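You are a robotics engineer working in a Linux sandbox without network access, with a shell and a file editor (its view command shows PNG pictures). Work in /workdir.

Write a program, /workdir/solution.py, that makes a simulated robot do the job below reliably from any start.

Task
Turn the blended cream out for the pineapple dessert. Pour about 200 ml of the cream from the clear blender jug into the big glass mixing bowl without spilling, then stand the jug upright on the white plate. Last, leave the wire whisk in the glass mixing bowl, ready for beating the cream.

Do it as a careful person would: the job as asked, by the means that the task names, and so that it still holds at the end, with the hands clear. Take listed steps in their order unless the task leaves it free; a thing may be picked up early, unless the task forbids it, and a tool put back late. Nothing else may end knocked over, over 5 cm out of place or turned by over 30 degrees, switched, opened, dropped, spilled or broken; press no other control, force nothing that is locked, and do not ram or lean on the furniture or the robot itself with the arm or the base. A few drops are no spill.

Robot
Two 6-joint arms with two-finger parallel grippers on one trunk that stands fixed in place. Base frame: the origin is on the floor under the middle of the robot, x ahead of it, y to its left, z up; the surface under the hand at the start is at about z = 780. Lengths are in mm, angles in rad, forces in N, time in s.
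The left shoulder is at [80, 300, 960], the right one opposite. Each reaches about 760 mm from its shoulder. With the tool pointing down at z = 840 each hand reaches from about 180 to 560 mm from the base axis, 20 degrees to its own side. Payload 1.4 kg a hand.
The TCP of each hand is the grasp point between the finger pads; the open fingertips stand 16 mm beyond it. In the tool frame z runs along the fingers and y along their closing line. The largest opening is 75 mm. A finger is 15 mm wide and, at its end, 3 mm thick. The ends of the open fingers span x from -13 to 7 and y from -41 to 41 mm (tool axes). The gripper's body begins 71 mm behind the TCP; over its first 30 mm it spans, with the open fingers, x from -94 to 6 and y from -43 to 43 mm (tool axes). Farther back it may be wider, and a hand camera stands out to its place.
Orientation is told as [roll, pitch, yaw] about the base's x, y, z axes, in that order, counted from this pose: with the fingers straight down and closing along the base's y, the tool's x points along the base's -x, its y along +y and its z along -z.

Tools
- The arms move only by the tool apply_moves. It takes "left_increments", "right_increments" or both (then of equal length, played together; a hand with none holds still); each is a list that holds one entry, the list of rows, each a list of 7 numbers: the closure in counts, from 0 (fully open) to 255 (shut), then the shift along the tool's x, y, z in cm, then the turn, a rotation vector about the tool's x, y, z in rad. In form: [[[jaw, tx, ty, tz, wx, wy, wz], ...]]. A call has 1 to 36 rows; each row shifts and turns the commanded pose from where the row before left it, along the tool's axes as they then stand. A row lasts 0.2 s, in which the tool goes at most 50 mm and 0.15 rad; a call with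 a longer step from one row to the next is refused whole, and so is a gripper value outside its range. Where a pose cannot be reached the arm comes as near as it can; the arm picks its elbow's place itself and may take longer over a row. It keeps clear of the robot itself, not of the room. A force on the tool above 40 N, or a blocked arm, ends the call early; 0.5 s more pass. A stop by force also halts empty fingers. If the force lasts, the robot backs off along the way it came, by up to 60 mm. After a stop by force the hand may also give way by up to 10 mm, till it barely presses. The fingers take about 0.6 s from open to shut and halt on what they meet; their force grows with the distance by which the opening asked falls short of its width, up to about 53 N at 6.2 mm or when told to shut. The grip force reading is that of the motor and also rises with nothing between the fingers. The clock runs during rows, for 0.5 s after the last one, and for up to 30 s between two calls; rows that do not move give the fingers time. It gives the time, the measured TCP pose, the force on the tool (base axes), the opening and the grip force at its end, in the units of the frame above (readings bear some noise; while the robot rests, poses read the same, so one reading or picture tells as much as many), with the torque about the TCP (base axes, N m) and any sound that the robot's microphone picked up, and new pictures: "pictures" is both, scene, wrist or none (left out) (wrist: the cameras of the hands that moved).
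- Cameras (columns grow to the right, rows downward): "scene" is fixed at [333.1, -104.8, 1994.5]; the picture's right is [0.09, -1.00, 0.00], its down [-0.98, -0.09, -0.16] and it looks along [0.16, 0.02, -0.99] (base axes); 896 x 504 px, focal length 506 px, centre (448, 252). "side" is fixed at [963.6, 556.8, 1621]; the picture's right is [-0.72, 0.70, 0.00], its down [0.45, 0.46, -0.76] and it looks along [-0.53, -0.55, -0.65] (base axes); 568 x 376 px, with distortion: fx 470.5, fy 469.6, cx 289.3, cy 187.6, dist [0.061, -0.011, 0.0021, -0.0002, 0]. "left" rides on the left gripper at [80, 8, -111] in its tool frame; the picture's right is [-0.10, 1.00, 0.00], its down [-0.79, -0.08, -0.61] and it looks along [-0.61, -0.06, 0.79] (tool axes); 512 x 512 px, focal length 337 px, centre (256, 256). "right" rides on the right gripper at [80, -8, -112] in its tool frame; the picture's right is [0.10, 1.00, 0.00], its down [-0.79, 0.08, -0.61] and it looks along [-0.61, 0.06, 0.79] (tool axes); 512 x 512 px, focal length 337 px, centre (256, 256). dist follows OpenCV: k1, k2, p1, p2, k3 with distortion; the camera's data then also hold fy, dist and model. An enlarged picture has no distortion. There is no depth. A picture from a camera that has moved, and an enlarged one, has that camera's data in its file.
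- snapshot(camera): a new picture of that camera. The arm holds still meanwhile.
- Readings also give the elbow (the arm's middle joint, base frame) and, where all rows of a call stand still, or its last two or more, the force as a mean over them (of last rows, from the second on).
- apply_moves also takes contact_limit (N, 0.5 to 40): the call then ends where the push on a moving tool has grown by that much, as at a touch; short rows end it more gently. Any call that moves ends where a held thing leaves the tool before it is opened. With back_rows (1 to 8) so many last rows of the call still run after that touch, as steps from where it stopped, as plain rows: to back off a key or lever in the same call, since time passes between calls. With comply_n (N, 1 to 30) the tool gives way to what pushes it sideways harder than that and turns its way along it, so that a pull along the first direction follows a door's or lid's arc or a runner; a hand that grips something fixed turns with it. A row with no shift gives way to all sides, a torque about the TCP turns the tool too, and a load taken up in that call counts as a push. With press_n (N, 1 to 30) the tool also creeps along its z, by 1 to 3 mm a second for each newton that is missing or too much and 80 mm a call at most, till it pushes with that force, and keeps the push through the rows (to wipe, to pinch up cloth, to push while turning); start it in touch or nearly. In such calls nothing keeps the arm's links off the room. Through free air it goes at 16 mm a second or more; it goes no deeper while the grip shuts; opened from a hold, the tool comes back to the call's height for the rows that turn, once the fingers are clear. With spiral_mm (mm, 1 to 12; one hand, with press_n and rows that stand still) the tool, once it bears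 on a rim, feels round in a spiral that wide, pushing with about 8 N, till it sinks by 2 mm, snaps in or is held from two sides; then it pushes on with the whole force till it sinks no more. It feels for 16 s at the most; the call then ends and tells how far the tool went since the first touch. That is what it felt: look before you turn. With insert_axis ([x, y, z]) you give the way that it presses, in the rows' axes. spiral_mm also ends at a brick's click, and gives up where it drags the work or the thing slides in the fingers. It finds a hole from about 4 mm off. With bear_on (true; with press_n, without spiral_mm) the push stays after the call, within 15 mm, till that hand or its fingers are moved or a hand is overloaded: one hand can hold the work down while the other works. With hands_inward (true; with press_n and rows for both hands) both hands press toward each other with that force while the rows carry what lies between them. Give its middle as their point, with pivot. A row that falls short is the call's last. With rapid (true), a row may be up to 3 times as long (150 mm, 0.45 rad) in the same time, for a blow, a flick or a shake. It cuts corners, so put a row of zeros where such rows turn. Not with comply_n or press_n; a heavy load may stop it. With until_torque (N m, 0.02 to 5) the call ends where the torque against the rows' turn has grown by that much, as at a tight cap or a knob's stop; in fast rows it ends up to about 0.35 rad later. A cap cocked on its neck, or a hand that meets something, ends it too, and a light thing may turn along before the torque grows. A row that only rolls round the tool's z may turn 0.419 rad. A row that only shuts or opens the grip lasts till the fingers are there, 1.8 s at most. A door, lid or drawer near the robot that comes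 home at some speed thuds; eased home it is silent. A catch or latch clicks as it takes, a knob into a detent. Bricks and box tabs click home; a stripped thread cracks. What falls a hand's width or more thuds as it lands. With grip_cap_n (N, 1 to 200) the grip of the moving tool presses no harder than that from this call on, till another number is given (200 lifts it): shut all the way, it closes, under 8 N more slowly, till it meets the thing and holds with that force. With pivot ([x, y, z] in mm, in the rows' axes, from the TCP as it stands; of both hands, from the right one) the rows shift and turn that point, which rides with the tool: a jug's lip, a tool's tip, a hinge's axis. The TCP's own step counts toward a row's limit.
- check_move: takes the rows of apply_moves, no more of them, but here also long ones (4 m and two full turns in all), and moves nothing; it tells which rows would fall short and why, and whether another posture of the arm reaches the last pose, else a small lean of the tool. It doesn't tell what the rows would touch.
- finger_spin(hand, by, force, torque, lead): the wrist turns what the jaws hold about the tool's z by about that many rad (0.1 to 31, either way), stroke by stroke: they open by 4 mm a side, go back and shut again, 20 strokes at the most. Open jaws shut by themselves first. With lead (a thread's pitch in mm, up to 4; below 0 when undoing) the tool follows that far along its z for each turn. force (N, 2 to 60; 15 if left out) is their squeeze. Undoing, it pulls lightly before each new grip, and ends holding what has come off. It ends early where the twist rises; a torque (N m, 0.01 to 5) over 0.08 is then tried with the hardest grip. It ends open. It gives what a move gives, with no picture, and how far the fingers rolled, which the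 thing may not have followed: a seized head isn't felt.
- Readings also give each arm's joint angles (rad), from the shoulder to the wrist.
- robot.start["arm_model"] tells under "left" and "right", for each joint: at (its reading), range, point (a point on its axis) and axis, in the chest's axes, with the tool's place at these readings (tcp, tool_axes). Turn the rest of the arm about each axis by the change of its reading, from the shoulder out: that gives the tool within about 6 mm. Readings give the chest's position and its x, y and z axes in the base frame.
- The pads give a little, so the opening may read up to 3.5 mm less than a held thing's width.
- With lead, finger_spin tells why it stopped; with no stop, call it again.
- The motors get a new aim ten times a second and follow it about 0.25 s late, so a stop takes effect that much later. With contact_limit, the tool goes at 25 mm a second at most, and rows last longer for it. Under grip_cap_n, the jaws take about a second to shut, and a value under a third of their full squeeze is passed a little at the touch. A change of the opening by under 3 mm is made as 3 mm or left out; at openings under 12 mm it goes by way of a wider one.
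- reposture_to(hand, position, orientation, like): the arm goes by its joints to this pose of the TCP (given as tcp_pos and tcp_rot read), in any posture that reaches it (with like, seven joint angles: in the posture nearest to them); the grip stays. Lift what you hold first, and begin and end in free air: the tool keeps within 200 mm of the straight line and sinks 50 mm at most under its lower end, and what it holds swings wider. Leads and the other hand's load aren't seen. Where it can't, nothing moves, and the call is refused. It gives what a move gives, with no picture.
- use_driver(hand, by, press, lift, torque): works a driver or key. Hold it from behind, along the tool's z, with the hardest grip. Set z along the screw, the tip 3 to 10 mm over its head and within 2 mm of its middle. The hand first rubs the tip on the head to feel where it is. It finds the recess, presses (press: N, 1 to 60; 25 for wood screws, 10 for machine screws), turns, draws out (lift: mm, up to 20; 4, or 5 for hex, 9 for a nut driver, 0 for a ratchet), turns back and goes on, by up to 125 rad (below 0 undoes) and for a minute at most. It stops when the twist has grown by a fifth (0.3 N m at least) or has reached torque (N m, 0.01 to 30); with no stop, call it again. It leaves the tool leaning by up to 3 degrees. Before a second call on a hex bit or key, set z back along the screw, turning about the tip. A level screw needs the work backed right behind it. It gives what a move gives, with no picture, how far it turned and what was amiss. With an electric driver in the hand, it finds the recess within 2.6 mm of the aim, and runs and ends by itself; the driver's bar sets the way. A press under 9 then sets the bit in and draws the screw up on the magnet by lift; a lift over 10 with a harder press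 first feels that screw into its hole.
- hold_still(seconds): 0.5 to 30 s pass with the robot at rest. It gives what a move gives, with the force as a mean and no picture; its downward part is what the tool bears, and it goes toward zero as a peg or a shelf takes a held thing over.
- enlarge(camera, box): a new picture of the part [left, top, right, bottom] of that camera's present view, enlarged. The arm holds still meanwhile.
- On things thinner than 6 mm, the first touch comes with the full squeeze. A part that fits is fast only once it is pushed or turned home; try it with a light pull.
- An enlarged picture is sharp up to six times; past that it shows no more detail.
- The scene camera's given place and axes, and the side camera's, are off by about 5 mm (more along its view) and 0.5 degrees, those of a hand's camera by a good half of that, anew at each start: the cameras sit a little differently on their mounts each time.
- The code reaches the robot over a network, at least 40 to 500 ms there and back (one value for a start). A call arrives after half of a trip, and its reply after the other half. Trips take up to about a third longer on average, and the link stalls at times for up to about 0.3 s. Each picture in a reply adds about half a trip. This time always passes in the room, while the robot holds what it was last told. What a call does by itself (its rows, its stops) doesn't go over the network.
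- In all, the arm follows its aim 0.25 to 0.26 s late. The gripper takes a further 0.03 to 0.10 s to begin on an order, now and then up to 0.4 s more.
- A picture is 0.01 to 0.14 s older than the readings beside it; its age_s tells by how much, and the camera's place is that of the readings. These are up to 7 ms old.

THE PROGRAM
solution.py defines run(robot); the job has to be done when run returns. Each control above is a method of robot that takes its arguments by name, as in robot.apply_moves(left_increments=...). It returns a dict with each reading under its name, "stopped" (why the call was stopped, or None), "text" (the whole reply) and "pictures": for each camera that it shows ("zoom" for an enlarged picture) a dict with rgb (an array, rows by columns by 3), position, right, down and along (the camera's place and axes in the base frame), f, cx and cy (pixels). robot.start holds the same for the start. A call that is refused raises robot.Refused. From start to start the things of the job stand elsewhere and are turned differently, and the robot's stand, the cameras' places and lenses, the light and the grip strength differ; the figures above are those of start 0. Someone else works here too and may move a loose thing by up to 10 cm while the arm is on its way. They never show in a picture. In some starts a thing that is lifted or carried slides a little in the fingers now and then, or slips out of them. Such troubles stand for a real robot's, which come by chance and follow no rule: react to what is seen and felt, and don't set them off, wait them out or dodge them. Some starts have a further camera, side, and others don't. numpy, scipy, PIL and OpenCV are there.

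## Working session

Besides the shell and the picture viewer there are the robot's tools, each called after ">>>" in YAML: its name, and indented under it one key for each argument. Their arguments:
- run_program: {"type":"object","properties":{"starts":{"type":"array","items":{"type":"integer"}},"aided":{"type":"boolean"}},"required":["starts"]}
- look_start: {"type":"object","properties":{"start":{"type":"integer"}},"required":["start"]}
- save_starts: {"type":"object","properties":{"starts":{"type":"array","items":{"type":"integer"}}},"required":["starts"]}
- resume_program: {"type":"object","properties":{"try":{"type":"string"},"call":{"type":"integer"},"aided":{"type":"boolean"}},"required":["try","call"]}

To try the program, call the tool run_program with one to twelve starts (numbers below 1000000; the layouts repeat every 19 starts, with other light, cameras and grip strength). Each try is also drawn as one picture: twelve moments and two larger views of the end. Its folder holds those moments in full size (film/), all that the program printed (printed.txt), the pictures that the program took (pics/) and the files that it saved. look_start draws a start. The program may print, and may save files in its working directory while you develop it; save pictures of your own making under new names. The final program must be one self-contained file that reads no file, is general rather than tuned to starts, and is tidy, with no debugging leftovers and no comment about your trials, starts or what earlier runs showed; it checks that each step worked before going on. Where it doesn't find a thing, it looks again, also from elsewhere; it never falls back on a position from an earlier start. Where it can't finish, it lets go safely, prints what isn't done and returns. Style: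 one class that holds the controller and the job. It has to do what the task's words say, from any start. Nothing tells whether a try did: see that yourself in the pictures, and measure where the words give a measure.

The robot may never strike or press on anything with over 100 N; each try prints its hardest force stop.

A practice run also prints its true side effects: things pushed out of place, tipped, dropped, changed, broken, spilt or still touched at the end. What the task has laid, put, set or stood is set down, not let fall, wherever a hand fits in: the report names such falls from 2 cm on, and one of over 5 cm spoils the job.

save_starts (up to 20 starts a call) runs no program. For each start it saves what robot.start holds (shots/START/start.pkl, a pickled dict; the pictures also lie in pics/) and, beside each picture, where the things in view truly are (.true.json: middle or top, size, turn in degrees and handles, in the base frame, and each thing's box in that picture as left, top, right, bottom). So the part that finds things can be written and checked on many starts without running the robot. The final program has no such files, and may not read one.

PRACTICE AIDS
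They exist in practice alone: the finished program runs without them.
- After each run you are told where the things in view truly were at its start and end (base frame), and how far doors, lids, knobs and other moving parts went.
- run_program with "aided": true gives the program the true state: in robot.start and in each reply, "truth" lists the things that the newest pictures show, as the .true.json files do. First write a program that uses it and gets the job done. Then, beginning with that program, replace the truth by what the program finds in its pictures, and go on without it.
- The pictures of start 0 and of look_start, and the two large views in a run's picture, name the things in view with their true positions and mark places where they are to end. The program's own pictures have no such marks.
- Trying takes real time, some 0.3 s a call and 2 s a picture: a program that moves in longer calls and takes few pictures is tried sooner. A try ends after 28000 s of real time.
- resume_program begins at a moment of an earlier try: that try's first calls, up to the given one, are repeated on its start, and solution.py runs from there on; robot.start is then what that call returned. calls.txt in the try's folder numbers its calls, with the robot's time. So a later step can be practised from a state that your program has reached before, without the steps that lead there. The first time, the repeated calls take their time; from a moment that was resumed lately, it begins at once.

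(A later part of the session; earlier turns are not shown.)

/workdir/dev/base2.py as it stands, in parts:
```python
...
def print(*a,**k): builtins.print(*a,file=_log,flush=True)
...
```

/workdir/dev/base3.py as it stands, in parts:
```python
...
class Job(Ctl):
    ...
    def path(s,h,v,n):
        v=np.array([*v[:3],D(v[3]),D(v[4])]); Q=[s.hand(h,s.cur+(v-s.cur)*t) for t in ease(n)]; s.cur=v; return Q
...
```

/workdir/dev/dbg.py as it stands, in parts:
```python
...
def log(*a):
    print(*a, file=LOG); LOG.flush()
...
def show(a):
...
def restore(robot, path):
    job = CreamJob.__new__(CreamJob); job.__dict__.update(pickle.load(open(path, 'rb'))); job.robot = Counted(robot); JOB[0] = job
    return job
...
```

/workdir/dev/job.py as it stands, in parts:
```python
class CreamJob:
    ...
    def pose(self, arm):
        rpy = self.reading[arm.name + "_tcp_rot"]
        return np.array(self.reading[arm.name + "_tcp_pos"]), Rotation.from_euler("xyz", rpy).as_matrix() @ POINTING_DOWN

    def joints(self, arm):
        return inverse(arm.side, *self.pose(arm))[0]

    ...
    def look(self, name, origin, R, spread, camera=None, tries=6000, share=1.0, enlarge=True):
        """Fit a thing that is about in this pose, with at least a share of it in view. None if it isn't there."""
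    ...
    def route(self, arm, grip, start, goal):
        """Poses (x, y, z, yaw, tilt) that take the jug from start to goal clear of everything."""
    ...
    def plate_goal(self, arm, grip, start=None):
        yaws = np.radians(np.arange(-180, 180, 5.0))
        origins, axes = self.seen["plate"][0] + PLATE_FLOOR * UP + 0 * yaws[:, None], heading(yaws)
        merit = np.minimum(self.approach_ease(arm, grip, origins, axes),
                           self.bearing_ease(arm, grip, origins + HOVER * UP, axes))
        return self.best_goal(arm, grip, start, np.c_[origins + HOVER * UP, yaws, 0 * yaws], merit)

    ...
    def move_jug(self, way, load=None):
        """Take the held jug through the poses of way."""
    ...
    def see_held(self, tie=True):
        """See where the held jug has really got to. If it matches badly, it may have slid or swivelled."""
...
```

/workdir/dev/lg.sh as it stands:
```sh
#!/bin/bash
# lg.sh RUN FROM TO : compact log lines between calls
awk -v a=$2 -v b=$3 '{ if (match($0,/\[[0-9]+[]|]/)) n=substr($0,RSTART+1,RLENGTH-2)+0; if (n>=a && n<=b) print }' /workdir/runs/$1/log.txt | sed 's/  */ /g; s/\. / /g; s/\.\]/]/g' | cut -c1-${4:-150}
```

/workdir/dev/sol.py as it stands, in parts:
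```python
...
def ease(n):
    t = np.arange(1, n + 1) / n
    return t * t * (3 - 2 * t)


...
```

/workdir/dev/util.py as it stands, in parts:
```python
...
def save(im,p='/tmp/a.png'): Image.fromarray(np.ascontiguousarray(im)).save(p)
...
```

```bash
cd /workdir/runs/044_start2017; ls pics | grep -E '^(15[2-9]|16[0-6]|17[5-9])' | grep png; python - <<'E'
from PIL import Image
import glob
fs=[f for n in ('152','154','156','161','163','164') for f in glob.glob(f'pics/{n}_*.png')]
print(fs)
ims=[Image.open(f).convert('RGB').resize((430,430)) for f in fs]
W=Image.new('RGB',(430*3,430*2))
for k,i in enumerate(ims[:6]): W.paste(i,(430*(k%3),430*(k//3)))
W.save('/tmp/a.png')
E
```

```text
152_zoom.png
157_zoom.png
158_zoom.png
161_zoom.png
163_zoom.png
175_zoom.png
176_zoom.png
177_zoom.png
178_zoom.png
['pics/152_zoom.png', 'pics/161_zoom.png', 'pics/163_zoom.png']
```

View /tmp/a.png

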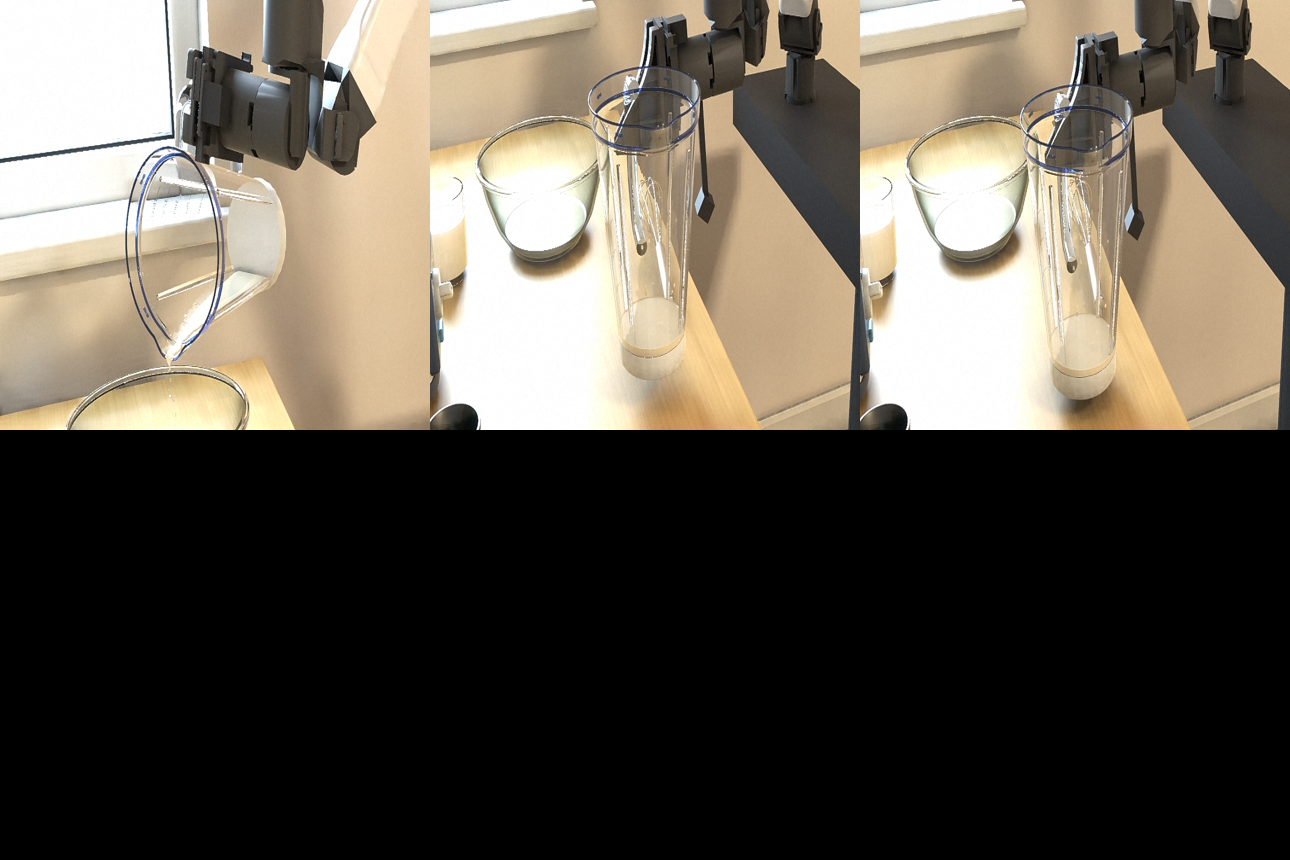

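```bash
cd /workdir/runs/044_start2017; ls pics | grep png | awk -F_ '$1>=175 && $1<=225' | tr '\n' ' '; sed -n 150,166p calls.txt | cut -c1-60
```

```text
175_zoom.png 176_zoom.png 177_zoom.png 178_zoom.png 180_zoom.png 182_zoom.png 184_left.png 187_left.png 192_zoom.png 194_zoom.png 195_zoom.png 196_zoom.png 198_zoom.png 199_zoom.png 200_zoom.png 201_zoom.png 202_zoom.png 203_zoom.png 204_zoom.png 206_zoom.png 207_zoom.png 208_zoom.png 209_zoom.png 210_zoom.png 211_zoom.png 212_zoom.png 214_zoom.png 215_zoom.png 216_zoom.png 217_zoom.png 219_zoom.png 220_zoom.png 221_zoom.png 222_zoom.png 223_zoom.png 224_zoom.png 225_zoom.png 150 305.3 s enlarge
151 310.9 s apply_moves
152 311.1 s enlarge
153 314.0 s apply_moves
154 314.1 s snapshot
155 321.5 s apply_moves
156 321.6 s snapshot
157 324.2 s apply_moves
158 326.1 s apply_moves
159 327.5 s apply_moves
160 330.0 s apply_moves
161 330.1 s enlarge
162 337.0 s apply_moves
163 337.1 s enlarge
164 338.3 s enlarge
165 339.1 s enlarge
166 342.0 s enlarge
```

```bash
cd /workdir/runs/044_start2017; python - <<'E'
from PIL import Image
import glob
fs=[f for n in ('182','184','187','192','194','195') for f in glob.glob(f'pics/{n}_*.png')]
ims=[Image.open(f).convert('RGB') for f in fs]
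print([i.size for i in ims])
W=Image.new('RGB',(500*3,500*2))
for k,i in enumerate(ims[:6]):
    i.thumbnail((500,500)); W.paste(i,(500*(k%3),500*(k//3)))
W.save('/tmp/a.png')
E
```

```text
[(568, 377), (512, 512), (512, 512), (896, 504), (896, 504), (568, 377)]
```

View /tmp/a.png

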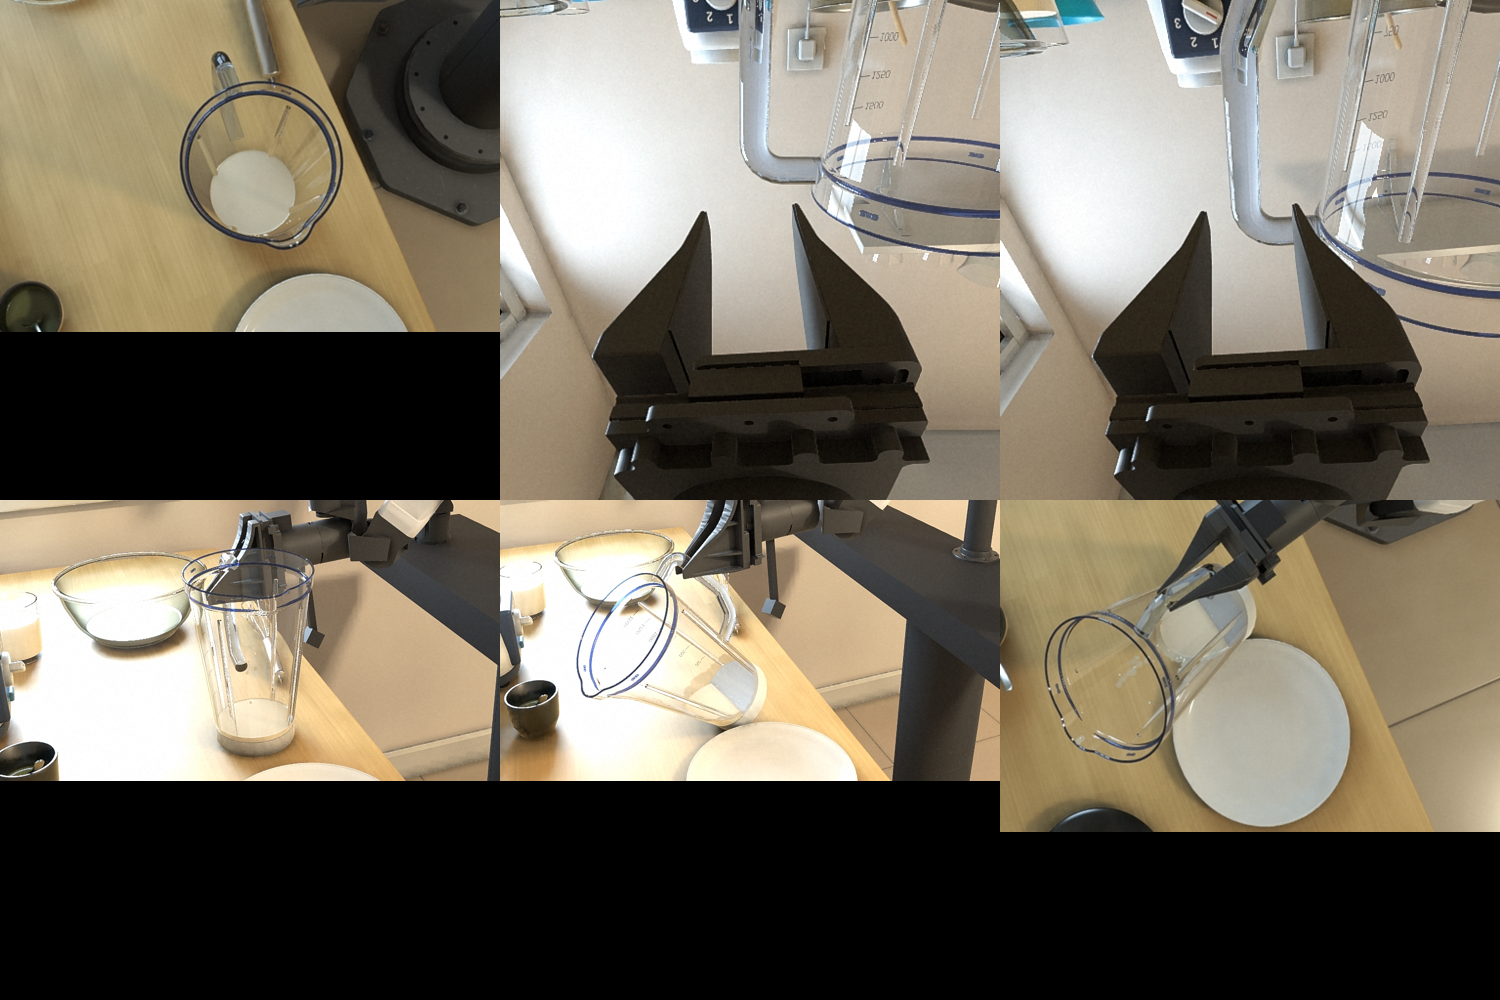

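```bash
cd /workdir/dev; ls ../runs/044_start2017; sed -n 162p ../runs/044_start2017/calls.txt | cut -c1-300; cat dbg.py; cat f3.py; cat mk.sh
```

```text
calls.txt
ck_place_jug.pkl
ck_pour_cream.pkl
ck_put_back.pkl
ck_survey.pkl
film
film.png
fits.pkl
log.txt
pics
printed.txt
solution.py
162 337.0 s apply_moves


# ======== development logging ========
import pickle, time, traceback, os
np.set_printoptions(linewidth=200, suppress=True, precision=1)
LOG = open('log.txt', 'w')
def log(*a):
    print(*a, file=LOG); LOG.flush()
class Counted:
    def __init__(s, robot, n=0): s.r = robot; s.n = n; s.start = robot.start; s.Refused = robot.Refused; s.last = robot.start; s.truth = {}; s.note(robot.start)
    def note(s, r):
        t = r.get('truth')
        if t:
            for x in (t['things'] if isinstance(t, dict) else t): s.truth[x['name']] = x
    def __getattr__(s, k):
        f = getattr(s.r, k)
        def g(**kw):
            s.n += 1; r = f(**kw); s.last = r if 'time' in r else s.last; s.note(r)
            if r.get('stopped'): log('  !! call', s.n, 'stopped:', r['stopped'])
            for line in r.get('text', '').split('\n'):
                if 'sound' in line.lower() or 'hear' in line.lower() or 'short' in line.lower(): log('  ~~ call', s.n, line[:200])
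            return r
        return g
NAMES = dict(jug='blender jug', bowl='glass mixing bowl', plate='side plate', whisk='whisk')
def fp(o, R): return '(%.0f %.0f %.0f y%.1f t%.1f s%.1f)' % (*o, np.degrees(yaw_of(R)), np.degrees(tilt_of(R)), np.degrees(np.arcsin(R[2, 1])))
def show(a):
    if isinstance(a, SimpleNamespace):
        if hasattr(a, 'side'): return a.name
        if hasattr(a, 'merit'): return show(a.pose) + ' m%.2f' % a.merit
        if hasattr(a, 'score'): return fp(a.origin, a.R) + ' %.3f' % a.score
        if hasattr(a, 'point'):
            return next((f'{n}{k}' for n in ('HANDLE_GRIPS', 'STEEP_GRIPS', 'RIM_GRIPS', 'WHISK_GRIPS') for k, g in enumerate(globals().get(n, [])) if g is a), 'grip')
    if isinstance(a, np.ndarray):
        if a.shape == (5,): return '[%.0f %.0f %.0f y%.1f t%.1f]' % (*a[:3], *np.degrees(a[3:]))
        if a.size > 6: return '<%s>' % 'x'.join(map(str, a.shape))
        return str(np.round(a, 2).tolist())
    if isinstance(a, (tuple, list)): return '(' + ', '.join(map(show, a)) + ')'
    if isinstance(a, (float, np.floating)): return '%.2f' % a
    if callable(a): return getattr(a, '__name__', 'fn')
    return str(a)[:60]
DEPTH = [0]
def traced(name):
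    f = getattr(CreamJob, name, None)
    if f is None: return
    if isinstance(CreamJob.__dict__[name], staticmethod): f = (lambda f0: lambda self, *a, **k: f0(*a, **k))(f)
    def g(self, *a, **k):
        log('  ' * DEPTH[0] + f'[{self.robot.n}|{self.robot.last.get("time", 0):.0f}s] {name}', *map(show, a))
        DEPTH[0] += 1
        try: r = f(self, *a, **k)
        except RuntimeError as e:
            if DEPTH[0] == 1: log('  !! RAISED', e)
            raise
        finally: DEPTH[0] -= 1
        if r is not None: log('  ' * DEPTH[0] + f'  {name} ->', show(r))
        return r
    g.__name__ = name
    setattr(CreamJob, name, g)
for _n in TRACE if 'TRACE' in globals() else ('no_plan search scan view_jug in_bowl gauge take_jug turn_jug set_down let_go carry fetch_jug reach_for pour_to pour_cream measure_cream plan_whisk measure_standing take_whisk put_back lay_whisk place_jug place_whisk recover give_up').split(): traced(_n)
_fit = fit
FITS = []
def fit(picture, outline, origin, R, spread, rng, tries=6000, keep=3, pivot=None):
    r = _fit(picture, outline, origin, R, spread, rng, tries, keep, pivot)
    name = next((n for n, t in THINGS.items() if t.outline is outline), '?')
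    cam = 'wrist' if picture['position'][2] < 1500 and picture['position'][0] < 800 and picture['rgb'].shape[0] == picture['rgb'].shape[1] else 'fixed'
    d = R.T @ (r.origin - origin)
    log('  ' * DEPTH[0] + f'[{JOB[0].robot.n}] fit {name} {picture["camera"]}', show(r), 'd', np.round(d), np.round(np.degrees(turn_vector(R.T @ r.R)), 1))
    FITS.append((JOB[0].robot.n, name, origin, R, spread, r.origin, r.R, r.score, JOB[0].robot.truth.get(NAMES.get(name)), {k: picture[k] for k in ('f', 'cx', 'cy', 'position')})); pickle.dump(FITS, open('fits.pkl', 'wb'))
    return r
_play = CreamJob.play
def play(self, arm, path, load=None, jaw=None):
    ok = _play(self, arm, path, load, jaw)
    if VERBOSE or not ok or arm.load or (self.pose(arm)[0][2] < 1000 and len(path) and arm.aim is not None):
        p, R = self.pose(arm); a, B = forward(arm.side, arm.aim)[:2]
        log('  ' * DEPTH[0] + f'[{self.robot.n}] {arm.name} at', np.round(p), 'err', np.round(p - a), np.round(np.degrees(turn_vector(R @ B.T)), 1), 'lag %.0f' % np.linalg.norm(p - arm.command[0]), 'gap', self.gap(arm), 'F', self.reading[arm.name + '_contact_force'])
    return ok
CreamJob.play = play
JOB = [None]; VERBOSE = False
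def checkpoint(job, tag):
    d = {k: v for k, v in job.__dict__.items() if k not in ('robot',)}
    pickle.dump(d, open(f'ck_{tag}.pkl', 'wb')); log('CHECKPOINT', tag, 'call', job.robot.n)
def restore(robot, path):
    job = CreamJob.__new__(CreamJob); job.__dict__.update(pickle.load(open(path, 'rb'))); job.robot = Counted(robot); JOB[0] = job
    return job
def begin(robot):
    JOB[0] = CreamJob(Counted(robot)); return JOB[0]
def guarded(f):
    def run(robot):
        try: f(robot)
        except Exception: log(traceback.format_exc()); print('EXC')
    return run

_mc = CreamJob.measure_cream
def measure_cream(self, jugs, up=None):
    jugs = list(jugs)
    if len(jugs) > 1: log('   each', [show(_mc(self, [j], up)) for j in jugs])
    return _mc(self, jugs, up)
CreamJob.measure_cream = measure_cream
_ach=CreamJob.achieve
def achieve(self,step):
    r=_ach(self,step); checkpoint(self,step.__name__); return r
CreamJob.achieve=achieve
@guarded
def run(robot):
    j=begin(robot); j.run()
    if not j.hold:
        global PORTION; PORTION=0
        v=j.measure_standing(); log('FINAL keep',j.keep,'wedge',j.volume,'upright',v); print('poured', j.keep+200-v)
    import resource; log('PEAK MB',resource.getrusage(0).ru_maxrss//1024)
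#!/bin/bash
cd /workdir/dev; cat sol.py job.py dbg.py "$@" > ../solution.py; python -c "import ast;ast.parse(open('/workdir/solution.py').read())"
```

```bash
cd /workdir/runs; for r in 044_start*; do echo $r; grep -A2 'reach_for -> True' $r/log.txt | grep gap | sed 's/  */ /g' | cut -c1-110; grep -A1 '\] carry \[' $r/log.txt | grep gap | sed 's/  */ /g' | cut -c1-110 | sed 's/^/   C/'; done
```

```text
044_start1005
 [50] left at [655. 168. 929.] err [ 2. -1. 4.] [-2.2 -1. 0.1] lag 7 gap 16.5 F [-4.2, 2.1, 0.8]
 [51] left at [655. 170. 929.] err [3. 0. 5.] [-0.5 -1. 0.1] lag 7 gap 29.7 F [-2.7, 1.0, 2.1]
 [80] right at [666. -6. 918.] err [-1. 3. 5.] [-1.9 0.4 1.1] lag 10 gap 15.8 F [-4.7, -2.6, 1.9]
 [81] right at [668. -7. 917.] err [0. 2. 5.] [ 0.1 -0.3 0.6] lag 9 gap 30.0 F [-4.6, -2.3, 1.3]
 [162] left at [626. 4. 934.] err [ 1. -2. 6.] [-2.2 -0.7 -0.6] lag 11 gap 16.2 F [-2.5, 2.2, 0.7]
 [163] left at [626. 6. 931.] err [ 1. -0. 3.] [-0.6 -0.3 -0.3] lag 8 gap 30.0 F [-3.2, 1.8, 0.5]
 [190] right at [437. -84. 796.] err [-0. -0. 0.] [-0.1 -0. -0.3] lag 5 gap 19.5 F [-2.3, -2.4, 2.2]
 [191] right at [432. -96. 859.] err [ -6. -2. -11.] [-1. 1.5 0.1] lag 13 gap 19.5 F [0.3, 0.7, -3.0]
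   C [58] left at [634. 2. 945.] err [ 1. -3. 20.] [-1.7 -2. -0.3] lag 20 gap 15.2 F [-0.8, 0.8, 3.5]
   C [85] right at [ 491. -200. 1072.] err [-0. 2. 9.] [ 0. -1.3 0.6] lag 39 gap 14.9 F [0.3, 0.1, -4.7]
   C [132] right at [644. 20. 958.] err [-0. -3. 15.] [ 0.6 -1. -0.2] lag 35 gap 14.2 F [0.6, -0.6, -3.5]
   C [167] left at [517. 408. 979.] err [ 0. -1. 10.] [ 0.1 -1. -0. ] lag 28 gap 14.9 F [0.0, -1.2, -0.5]
044_start1015
 [50] right at [587. 134. 947.] err [-3. 5. 10.] [ 0.7 -1.7 0.9] lag 14 gap 16.6 F [-7.7, -3.0, 1.3]
 [51] right at [587. 134. 946.] err [-3. 5. 9.] [ 0.7 -1.6 1. ] lag 14 gap 29.6 F [-6.7, -3.9, 1.3]
 [136] left at [541. 283. 935.] err [ 2. -1. 5.] [-1. -2. -0.2] lag 6 gap 15.2 F [-4.6, 0.6, 1.0]
 [165] right at [443. -67. 802.] err [ 2. -0. 6.] [ 0.4 -0.7 0.3] lag 13 gap 19.6 F [-3.1, -2.4, 3.1]
 [193] left at [ 431. -113. 808.] err [ 2. -2. 11.] [-0.4 -0.8 0.3] lag 16 gap 19.6 F [-3.3, 5.4, 4.5]
 [194] left at [ 423. -101. 867.] err [ -0. 1. -12.] [0.9 0.8 0.2] lag 12 gap 19.6 F [-0.1, 0.6, -2.4]
   C [61] right at [ 443. -47. 1113.] err [-1. 0. 17.] [ 0.4 -5.1 -0.4] lag 36 gap 15.9 F [-0.1, 0.9, -5.1]
   C [112] right at [519. 297. 956.] err [ 0. 1. 21.] [ 2.5 -1.8 0.2] lag 22 gap 15.5 F [1.5, 2.3, 3.8]
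   C [138] left at [539. 466. 979.] err [2. 1. 7.] [-0.1 -0.6 0.4] lag 26 gap 15.2 F [0.5, 0.7, -3.2]
044_start2017
 [50] left at [529. -40. 936.] err [ 3. -1. 6.] [-0.8 -2.9 -0.1] lag 10 gap 14.8 F [-3.4, 2.1, 1.2]
 [78] right at [530. -29. 942.] err [ 2. -0. 5.] [ 1.6 -1.2 -0.6] lag 8 gap 16.4 F [-3.8, -2.4, 1.6]
 [79] right at [531. -28. 942.] err [2. 0. 4.] [ 1. -1. -0.1] lag 7 gap 30.4 F [-2.4, -2.2, 1.4]
 [160] left at [547. 3. 936.] err [2. 2. 7.] [ 2.1 -1. -0. ] lag 8 gap 14.8 F [-3.4, 0.9, 2.2]
   C [52] left at [542. -35. 980.] err [ 2. 0. 14.] [ 0.2 -1.3 -0.3] lag 57 gap 14.8 F [0.7, 0.4, -4.1]
   C [83] right at [ 484. -406. 1100.] err [-1. 1. 13.] [ 0.8 -3. 0.2] lag 37 gap 15.1 F [0.3, -0.1, -4.1]
   C [132] right at [519. -11. 976.] err [ 2. 1. 18.] [ 2.3 -2. -0.5] lag 52 gap 15.1 F [-0.5, -0.6, -2.3]
   C [162] left at [ 581. 204. 1012.] err [ 5. -0. 38.] [ 1.5 -4.6 -0.1] lag 8 gap 16.6 F [-0.5, -0.6, 1.1]
   C [180] left at [ 597. 258. 1010.] err [ 6. -8. 37.] [ 0.2 -5.2 -1.6] lag 16 gap 16.6 F [4.3, -2.5, 0.5]
   C [197] left at [ 598. 282. 1008.] err [ 6. -9. 35.] [ 0.6 -4.8 -1.5] lag 20 gap 16.6 F [0.1, -1.7, 0.7]
   C [212] left at [ 607. 302. 1004.] err [ 5. -8. 30.] [ 1.5 -3.7 -1.3] lag 22 gap 16.6 F [0.2, -1.8, 0.5]
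044_start46
 [50] right at [586. 133. 948.] err [-2. 4. 11.] [ 0.4 -2.4 1. ] lag 15 gap 16.6 F [-4.4, -2.6, 1.7]
 [51] right at [586. 133. 948.] err [-2. 4. 10.] [ 0.7 -1.6 0.7] lag 15 gap 29.8 F [-4.2, -1.9, 1.2]
 [93] right at [599. 163. 951.] err [2. 1. 7.] [-0.3 -2.1 -0. ] lag 15 gap 15.7 F [-4.4, -3.2, 1.4]
 [94] right at [597. 164. 947.] err [0. 1. 3.] [-0. -0.5 -0. ] lag 11 gap 29.8 F [-2.9, -2.3, 0.9]
 [151] left at [545. 256. 930.] err [2. 1. 5.] [-1.3 -1.7 0.8] lag 7 gap 16.0 F [-5.0, 1.1, 1.9]
 [152] left at [544. 256. 931.] err [1. 0. 6.] [-1.3 -1.8 1. ] lag 7 gap 30.1 F [1.1, -0.4, -0.6]
 [191] right at [443. -69. 802.] err [3. 0. 5.] [ 0.4 -0.6 -0.1] lag 12 gap 19.7 F [0.7, -0.8, 3.9]
 [192] right at [438. -79. 865.] err [ -4. 0. -10.] [-0.5 1.1 -0.2] lag 11 gap 19.7 F [3.0, 1.6, -2.9]
   C [98] right at [ 436. -62. 1113.] err [ 2. 0. 16.] [ 0.1 -4.9 -0.2] lag 37 gap 15.2 F [0.5, 0.1, -4.0]
   C [127] right at [520. 270. 961.] err [ 1. -0. 23.] [ 1.9 -1.1 0.3] lag 23 gap 15.2 F [0.5, 0.3, 3.2]
   C [162] left at [562. 447. 969.] err [2. 0. 9.] [-0.2 -0.6 0.1] lag 25 gap 15.5 F [-0.8, -1.1, -3.2]
044_start58
 [50] right at [537. -20. 926.] err [ 5. -2. 2.] [-0.1 -1.9 -0.6] lag 7 gap 14.8 F [-3.9, -2.1, 0.3]
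 [147] right at [624. 15. 926.] err [ 5. -2. 3.] [ 0. -1.9 -0.7] lag 12 gap 14.4 F [-4.9, -2.3, 1.8]
 [176] right at [ 440. -151. 796.] err [-2. -0. -0.] [-0.1 0.5 -0.1] lag 5 gap 19.6 F [-0.3, -0.6, 2.5]
 [177] right at [ 436. -161. 859.] err [ -4. -0. -11.] [-0.5 1.5 -0.2] lag 11 gap 19.6 F [0.6, 0.7, -2.1]
   C [52] right at [ 464. -227. 1085.] err [ 2. 0. 10.] [-1.8 -2.7 0.1] lag 37 gap 15.2 F [-0.9, 0.7, -3.6]
   C [107] right at [430. 300. 975.] err [ 2. -2. 12.] [-0.6 -0.4 -0.7] lag 49 gap 14.8 F [-3.5, -9.8, -2.8]
   C [117] right at [633. 11. 932.] err [59. 37. -4.] [-11.9 14.6 -0.5] lag 129 gap 14.8 F [-0.5, 4.0, 24.1]
   C [149] right at [406. 186. 981.] err [ 4. 0. 18.] [ 1.6 -1.9 -0.4] lag 43 gap 14.4 F [0.7, 0.0, -3.6]
044_start65
 [50] right at [589. 116. 946.] err [-1. 3. 4.] [ 0.5 -1. 0.5] lag 11 gap 0.0 F [-6.8, -3.9, 1.7]
 [84] right at [590. 139. 943.] err [2. 1. 5.] [-0.2 -2.4 -0.1] lag 13 gap 16.8 F [-5.1, -3.0, 1.3]
 [85] right at [588. 140. 939.] err [-0. 1. 2.] [-0.1 -0.6 -0.1] lag 9 gap 29.7 F [-2.9, -2.0, 0.9]
 [168] left at [545. 288. 932.] err [ 1. -0. 4.] [-1. -1.7 -0.1] lag 4 gap 15.9 F [-3.2, 0.4, 1.1]
 [169] left at [545. 288. 932.] err [1. 0. 4.] [-0.5 -1.4 -0. ] lag 4 gap 29.9 F [-2.4, 0.0, 1.1]
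 [198] right at [447. -87. 802.] err [18. 3. 5.] [ 0.8 -3.9 -0.7] lag 16 gap 19.8 F [-1.3, -1.4, 4.9]
 [199] right at [439. -97. 854.] err [ -4. 1. -21.] [-0.7 -1.5 -0.6] lag 21 gap 19.8 F [0.5, 0.2, -2.9]
   C [95] right at [ 421. -55. 1086.] err [-12. 2. 5.] [ 0.5 -6. -0.3] lag 48 gap 15.6 F [-1.5, 0.7, -5.0]
   C [144] right at [526. 304. 935.] err [-0. 2. 1.] [ 0.8 -2.3 -0.3] lag 2 gap 15.4 F [-4.1, -5.2, 1.9]
   C [173] left at [543. 464. 978.] err [2. 0. 8.] [-0.1 -0.6 0.5] lag 25 gap 14.7 F [-0.8, 0.2, -2.7]
```

```bash
cd /workdir/dev; ./lg.sh 044_start58 103 156 140 | grep -v 'fit \(bowl\|whisk\)' | head -70
```

```text
 [103] right at [ 481 -240 1066] err [ 2 -2 -1] [-0.6 0.3 0.1] lag 56 gap 15.2 F [2.8, 0.1, -4.9]
 [105] fit jug scene (415 -192 893 y-55.0 t58.8 s0.1) 0.390 d [ 5 0 -4] [0.1 1.5 0.1]
 [105|232s] measure_cream ((415 -192 893 y-55.0 t58.8 s0.1) 0.390) None
 measure_cream -> (56.00, 0.28)
 gauge -> 56.00
CHECKPOINT pour_cream call 105
[105|232s] place_jug
 [106] fit plate side (492 231 780 y-1.5 t-0.1 s0.0) 0.751 d [-0 0 0] [ 0 -0.1 -0.7]
 [106|232s] fetch_jug plate_goal
 fetch_jug -> [492 231 817 y-35.0 t-0.0]
 [106|232s] set_down [492 231 817 y-35.0 t-0.0] plate
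 [106|232s] carry [492 231 817 y-35.0 t-0.0]
 [107] right at [430 300 975] err [ 2 -2 12] [-0.6 -0.4 -0.7] lag 49 gap 14.8 F [-3.5, -9.8, -2.8]
 [108] fit jug scene (459 221 799 y-32.4 t7.2 s-8.8) 0.426 d [-21 -27 -18] [-8.9 7 2.1]
 [109] right at [431 303 988] err [-3 0 16] [ 0.6 -0.9 0.2] lag 48 gap 14.8 F [-5.8, -13.4, -2.3]
 [110] fit jug scene (434 220 803 y-34.0 t11.1 s-12.1) 0.409 d [-43 -40 -14] [-11.9 11.2 -2.8]
 !! RAISED the jug has shifted in the fingers
[110|245s] place_jug
 [111] fit plate side (491 230 778 y-1.5 t0.0 s-0.5) 0.578 d [-0 -0 -2] [-0.5 0 0 ]
 [111|245s] scan plate side [491.81, 230.77, 780.0] 120 120
 [112] fit plate side (492 230 776 y-0.0 t-0.0 s-0.4) 0.596 d [ 0 -0 -4] [-0.4 -0 -0 ]
 scan -> (492 230 776 y-0.0 t-0.0 s-0.4) 0.596
 [113] fit plate side (492 230 778 y-0.1 t0.0 s-0.5) 0.569 d [-0 0 -2] [-0.5 0 -0 ]
 [113|245s] fetch_jug plate_goal
 [113|245s] no_plan there is no place to pass the jug on
 no_plan -> there is no place to pass the jug on
 !! RAISED there is no place to pass the jug on
[113|245s] place_jug
 [114] fit plate side (492 231 777 y-2.0 t-0.1 s-0.5) 0.584 d [ 0 0 -3] [-0.5 -0.1 -0.4]
 [114|245s] fetch_jug plate_goal
 [114|245s] no_plan there is no place to pass the jug on
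 no_plan -> there is no place to pass the jug on
 !! RAISED there is no place to pass the jug on
[114|245s] place_jug
 [115] fit plate side (492 230 777 y-1.5 t-0.2 s-0.4) 0.582 d [-0 -0 -3] [-0.4 -0.2 0.5]
 [115|245s] fetch_jug plate_goal
 [115|245s] no_plan there is no place to pass the jug on
 [115|245s] put_back
 [115|245s] set_down [639 -47 810 y-5.8 t0.0]
 [115|245s] carry [639 -47 780 y-5.8 t0.0]
 [117] right at [633 11 932] err [59 37 -4] [-11.9 14.6 -0.5] lag 129 gap 14.8 F [-0.5, 4.0, 24.1]
 [117|261s] let_go right STEEP_GRIPS0
 [118] right at [634 13 940] err [0 1 8] [-0.1 -1.2 0 ] lag 16 gap 14.8 F [-0.8, -0.7, 1.0]
 [119] right at [634 13 936] err [1 2 4] [-0.3 -0.1 0.2] lag 12 gap 39.6 F [-0.2, -0.6, 1.8]
 [120] right at [627 4 917] err [ 5 5 -10] [-1.1 3 -0 ] lag 13 gap 39.6 F [3.9, 1.6, -2.7]
 [121] right at [618 -12 913] err [ 7 3 -25] [-2 6.1 -0.4] lag 6 gap 39.6 F [2.9, 2.9, -2.1]
 [122] right at [606 -27 916] err [ 7 3 -41] [-2.9 8.8 -0.1] lag 6 gap 39.6 F [3.3, 1.4, -3.7]
 [123] right at [596 -41 920] err [ 10 4 -49] [-3.6 11.2 -0.3] lag 7 gap 39.6 F [3.9, 1.6, -3.9]
 no_plan -> there is no place to pass the jug on
 !! RAISED there is no place to pass the jug on
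[126|282s] place_jug
 [127] fit jug side (627 -52 780 y-6.5 t0.2 s-0.1) 0.028 d [-11 -6 -0] [-0.1 0.2 -0.7]
 [128] fit jug scene (633 -46 782 y-7.3 t-0.1 s-0.4) 0.079 d [-7 1 2] [-0.4 -0.1 -1.5]
 [128|282s] scan jug side [639.11, -47.41, 780.0] 120 120
 [129] fit jug side (716 -38 782 y-19.3 t0.3 s0.0) 0.419 d [77 10 2] [ 0.1 0.3 -19.3]
 scan -> (716 -38 782 y-19.3 t0.3 s0.0) 0.419
 [130] fit jug side (720 -39 777 y-19.3 t-0.2 s-0.2) 0.458 d [ 4 -0 -3] [-0.2 -0.2 -0 ]
 [131] fit plate side (489 224 780 y-0.3 t-0.1 s0.0) 0.747 d [-2 -6 -0] [ 0 -0.1 1.2]
 [131|282s] fetch_jug plate_goal
 [132] fit jug side (720 -39 777 y-19.2 t-0.2 s-0.1) 0.459 d [-1 0 -3] [-0.1 -0.2 0.1]
 [133|282s] scan bowl side [561.37, -402.07, 780.0] 120 120
 scan -> (561 -401 782 y0.0 t0.4 s-0.4) 0.245
 [136] fit plate side (489 224 780 y-0.8 t-0.1 s0.1) 0.749 d [-0 -0 -0] [ 0.1 -0.1 -0.4]
 [137|282s] take_jug right HANDLE_GRIPS0
 [137|282s] reach_for right HANDLE_GRIPS0
 [139] fit jug side (719 -39 779 y-19.2 t-0.1 s-0.2) 0.443 d [-1 -0 -1] [-0.2 -0.1 0 ]
 [140] right at [592 -73 994] err [ 2 -2 9] [ 0.1 -0.6 -0.6] lag 9 gap 39.6 F [0.9, 0.0, 2.9]
 [141] fit near jug right (713 -32 780 y-22.3 t0.8 s-0.0) 0.314 d [-8 4 -0] [ 0 0.8 -3.1]
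 [141] fit near jug right (713 -30 780 y-23.3 t0.8 s0.0) 0.313 d [-1 2 0] [ 0.1 0 -1 ]
 [142] right at [595 -34 966] err [ 1 -1 8] [-0 -0.9 0.1] lag 8 gap 39.6 F [-2.7, -1.0, 2.0]
```

View /workdir/runs/044_start58/film.png

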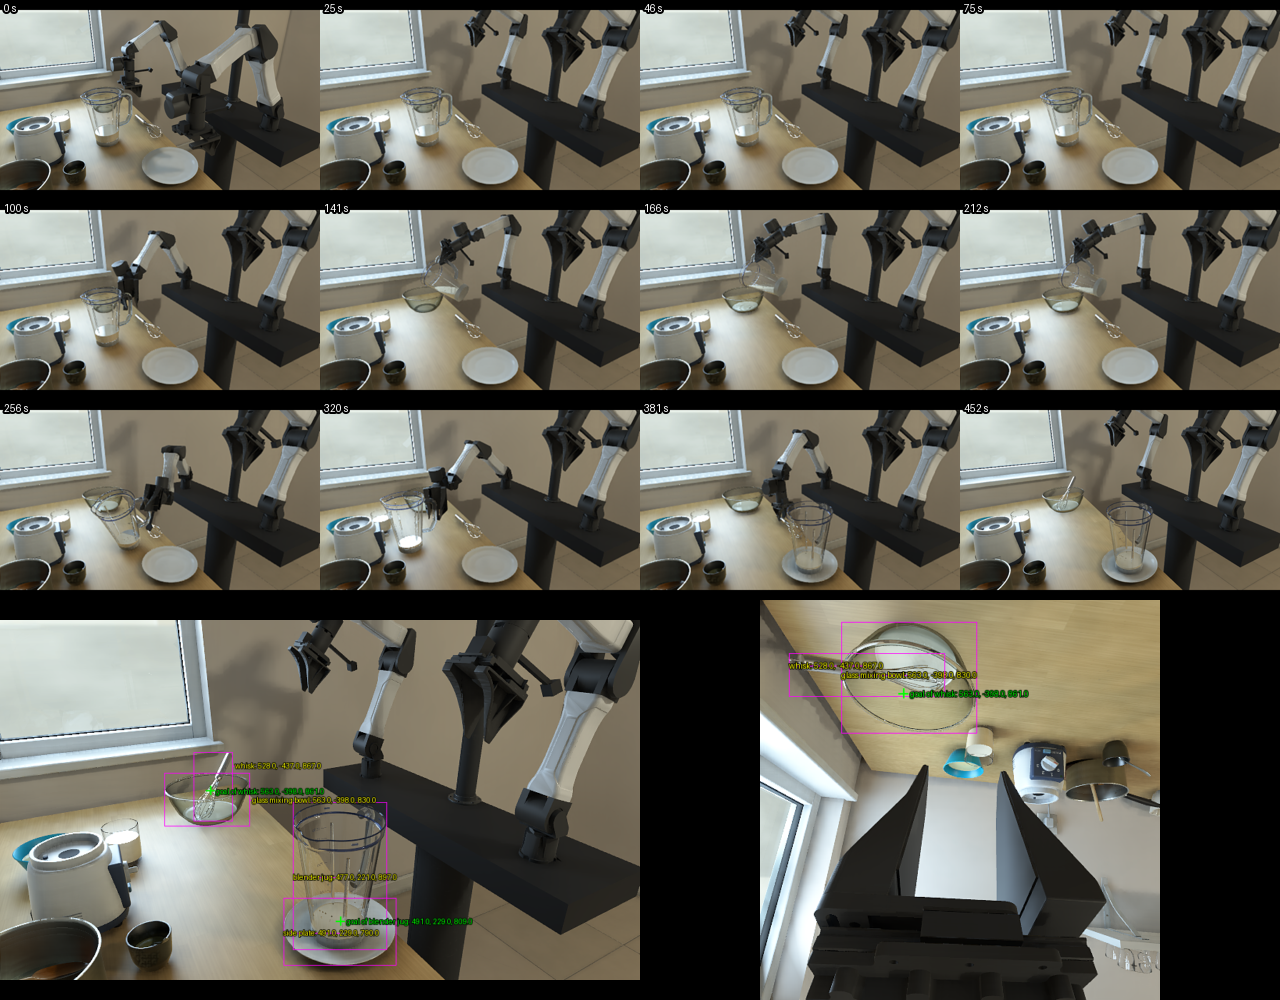

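```bash
cd /workdir/runs/044_start58; cat pics/$(ls pics | grep json | sed -n 70p) | head -c 500; echo; python - <<'E'
import glob,os
calls=[l.split() for l in open('calls.txt')]
pc=[(int(c[0]),c[3]) for c in calls if len(c)>3 and c[3] in('enlarge','snapshot')]
fs=sorted(glob.glob('pics/*.png'),key=lambda f:int(os.path.basename(f).split('_')[0]))
print(len(pc),len(fs),fs[:6],pc[:4])
E
```

```text
{"position": [804.0, 748.8, 1283.3], "right": [-0.8853, 0.4651, 0.0], "down": [0.1734, 0.33, -0.9279], "along": [-0.4315, -0.8214, -0.3728], "f": 1021.7, "cx": 382.8, "cy": 104.0, "age_s": 0.109}
113 117 ['pics/000_scene.png', 'pics/000_left.png', 'pics/000_right.png', 'pics/000_side.png', 'pics/006_zoom.png', 'pics/007_zoom.png'] [(5, 'enlarge'), (6, 'enlarge'), (7, 'enlarge'), (8, 'enlarge')]
```

```bash
cd /workdir/dev; cat > pv.py <<'E'
import glob,os,sys
from PIL import Image, ImageDraw
def files(run):
    d=f'/workdir/runs/{run}'
    calls=[l.split() for l in open(d+'/calls.txt')]
    pc=[int(c[0]) for c in calls if len(c)>3 and c[3] in('enlarge','snapshot')]
    fs=sorted(glob.glob(d+'/pics/*.png'),key=lambda f:int(os.path.basename(f).split('_')[0]))
    return dict(zip(pc[::-1],fs[::-1]))
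if __name__=='__main__':
    m=files(sys.argv[1]); cs=[int(a) for a in sys.argv[2:]]
    ims=[Image.open(m[c]).convert('RGB') for c in cs]
    cols=2 if len(ims)<=4 else 3; w=1400//cols
    for i in ims: i.thumbnail((w,w))
    h=max(i.size[1] for i in ims); w=max(i.size[0] for i in ims)
    W=Image.new('RGB',(w*cols,h*((len(ims)+cols-1)//cols)))
    for k,i in enumerate(ims):
        ImageDraw.Draw(i).text((3,3),str(cs[k]),fill=(255,0,0)); W.paste(i,(w*(k%cols),h*(k//cols)))
    W.save('/tmp/a.png')
E
python pv.py 044_start58 108 110 111 112
```

```text
(no output)
```

View /tmp/a.png

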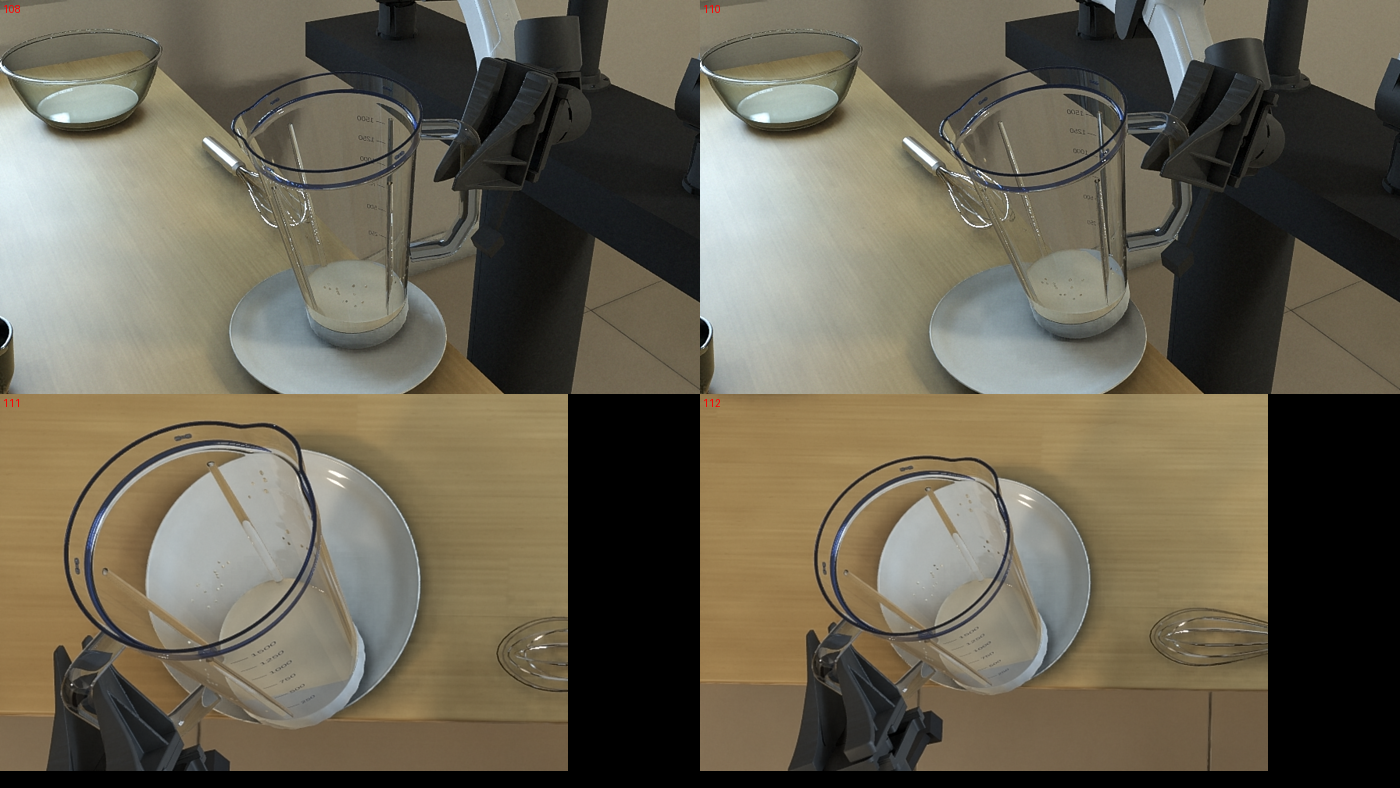

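```bash
cd /workdir/dev; cat > f4.py <<'E'
@guarded
def run(robot):
    j=restore(robot,'/workdir/runs/044_start58/ck_pour_cream.pkl')
    hold=j.hold; arm=hold.arm
    def obs(tag):
        log('OBS',tag,'pose',show(hold.pose),'q',np.round(j.joints(arm),2).tolist(),'rot',j.reading[arm.name+'_tcp_rot'],'grip',j.reading[arm.name+'_grasp_force'],'T',j.reading[arm.name+'_torque'])
        j.look('jug',hold.origin,hold.R,[20,20,20,0.12,0.12,0.12],'scene',tries=20000,share=0.3)
        j.robot.snapshot(camera=arm.name)
    obs('start')
    goal=j.plate_goal(arm,hold.grip,hold.pose).pose
    way=j.route(arm,hold.grip,hold.pose,goal)
    for w in way: log('   ',show(w))
    for part in np.array_split(way,5):
        j.move_jug(part); obs('part')
    j.see_held()
    goal=np.r_[goal[:3],hold.pose[3],0]
    j.move_jug(hold.pose+(goal-hold.pose)*ease(5)[:,None]); obs('fixed')
E
./mk.sh f4.py
```

```text
(no output)
```

>>> resume_program:
  try: "044_start58"
  call: 105

```text
start 58: the program ran to its end; ended at 263 s after 21 calls; force stops 0; side effects: jug is still touched; picture: runs/045_start58/film.png
truly, at the start (base frame, mm): blender jug middle [624.0, -42.0, 891.0], turned -5.0 degrees; glass mixing bowl middle [563.0, -398.0, 830.0], turned -176.0 degrees; side plate middle [494.0, 236.0, 790.0], turned -89.0 degrees; whisk middle [446.0, -65.0, 807.0], turned 89.0 degrees; filler cap middle [765.0, 450.0, 801.0], turned -70.0 degrees; blender lid middle [765.0, 450.0, 792.0], turned -70.0 degrees; drinking glass middle [808.0, -240.0, 826.0], turned -90.0 degrees; teaspoon middle [792.0, 174.0, 834.0], turned -75.0 degrees; small black cup middle [798.0, 145.0, 808.0], turned -90.0 degrees
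truly, at the end (base frame, mm): blender jug middle [450.0, 237.0, 909.0], turned -36.0 degrees; glass mixing bowl middle [563.0, -398.0, 830.0], turned -176.0 degrees; side plate middle [494.0, 236.0, 790.0], turned -89.0 degrees; whisk middle [446.0, -65.0, 807.0], turned 89.0 degrees; filler cap middle [765.0, 450.0, 801.0], turned -70.0 degrees; blender lid middle [765.0, 450.0, 792.0], turned -70.0 degrees; teaspoon middle [792.0, 174.0, 834.0], turned -75.0 degrees; small black cup middle [798.0, 145.0, 808.0], turned -90.0 degrees
truly, parts that move: blender speed dial turns from 0 (shut) to 135 (open) degrees: 0 at the start, 0 to 0 on the way, 0 at the end; pulse button slides from 0 (shut) to 3 (open) mm: -0 at the start, -0 to -0 on the way, -0 at the end; jug safety pin slides from 0 (shut) to 5 (open) mm: -0 at the start, -0 to -0 on the way, -0 at the end
```

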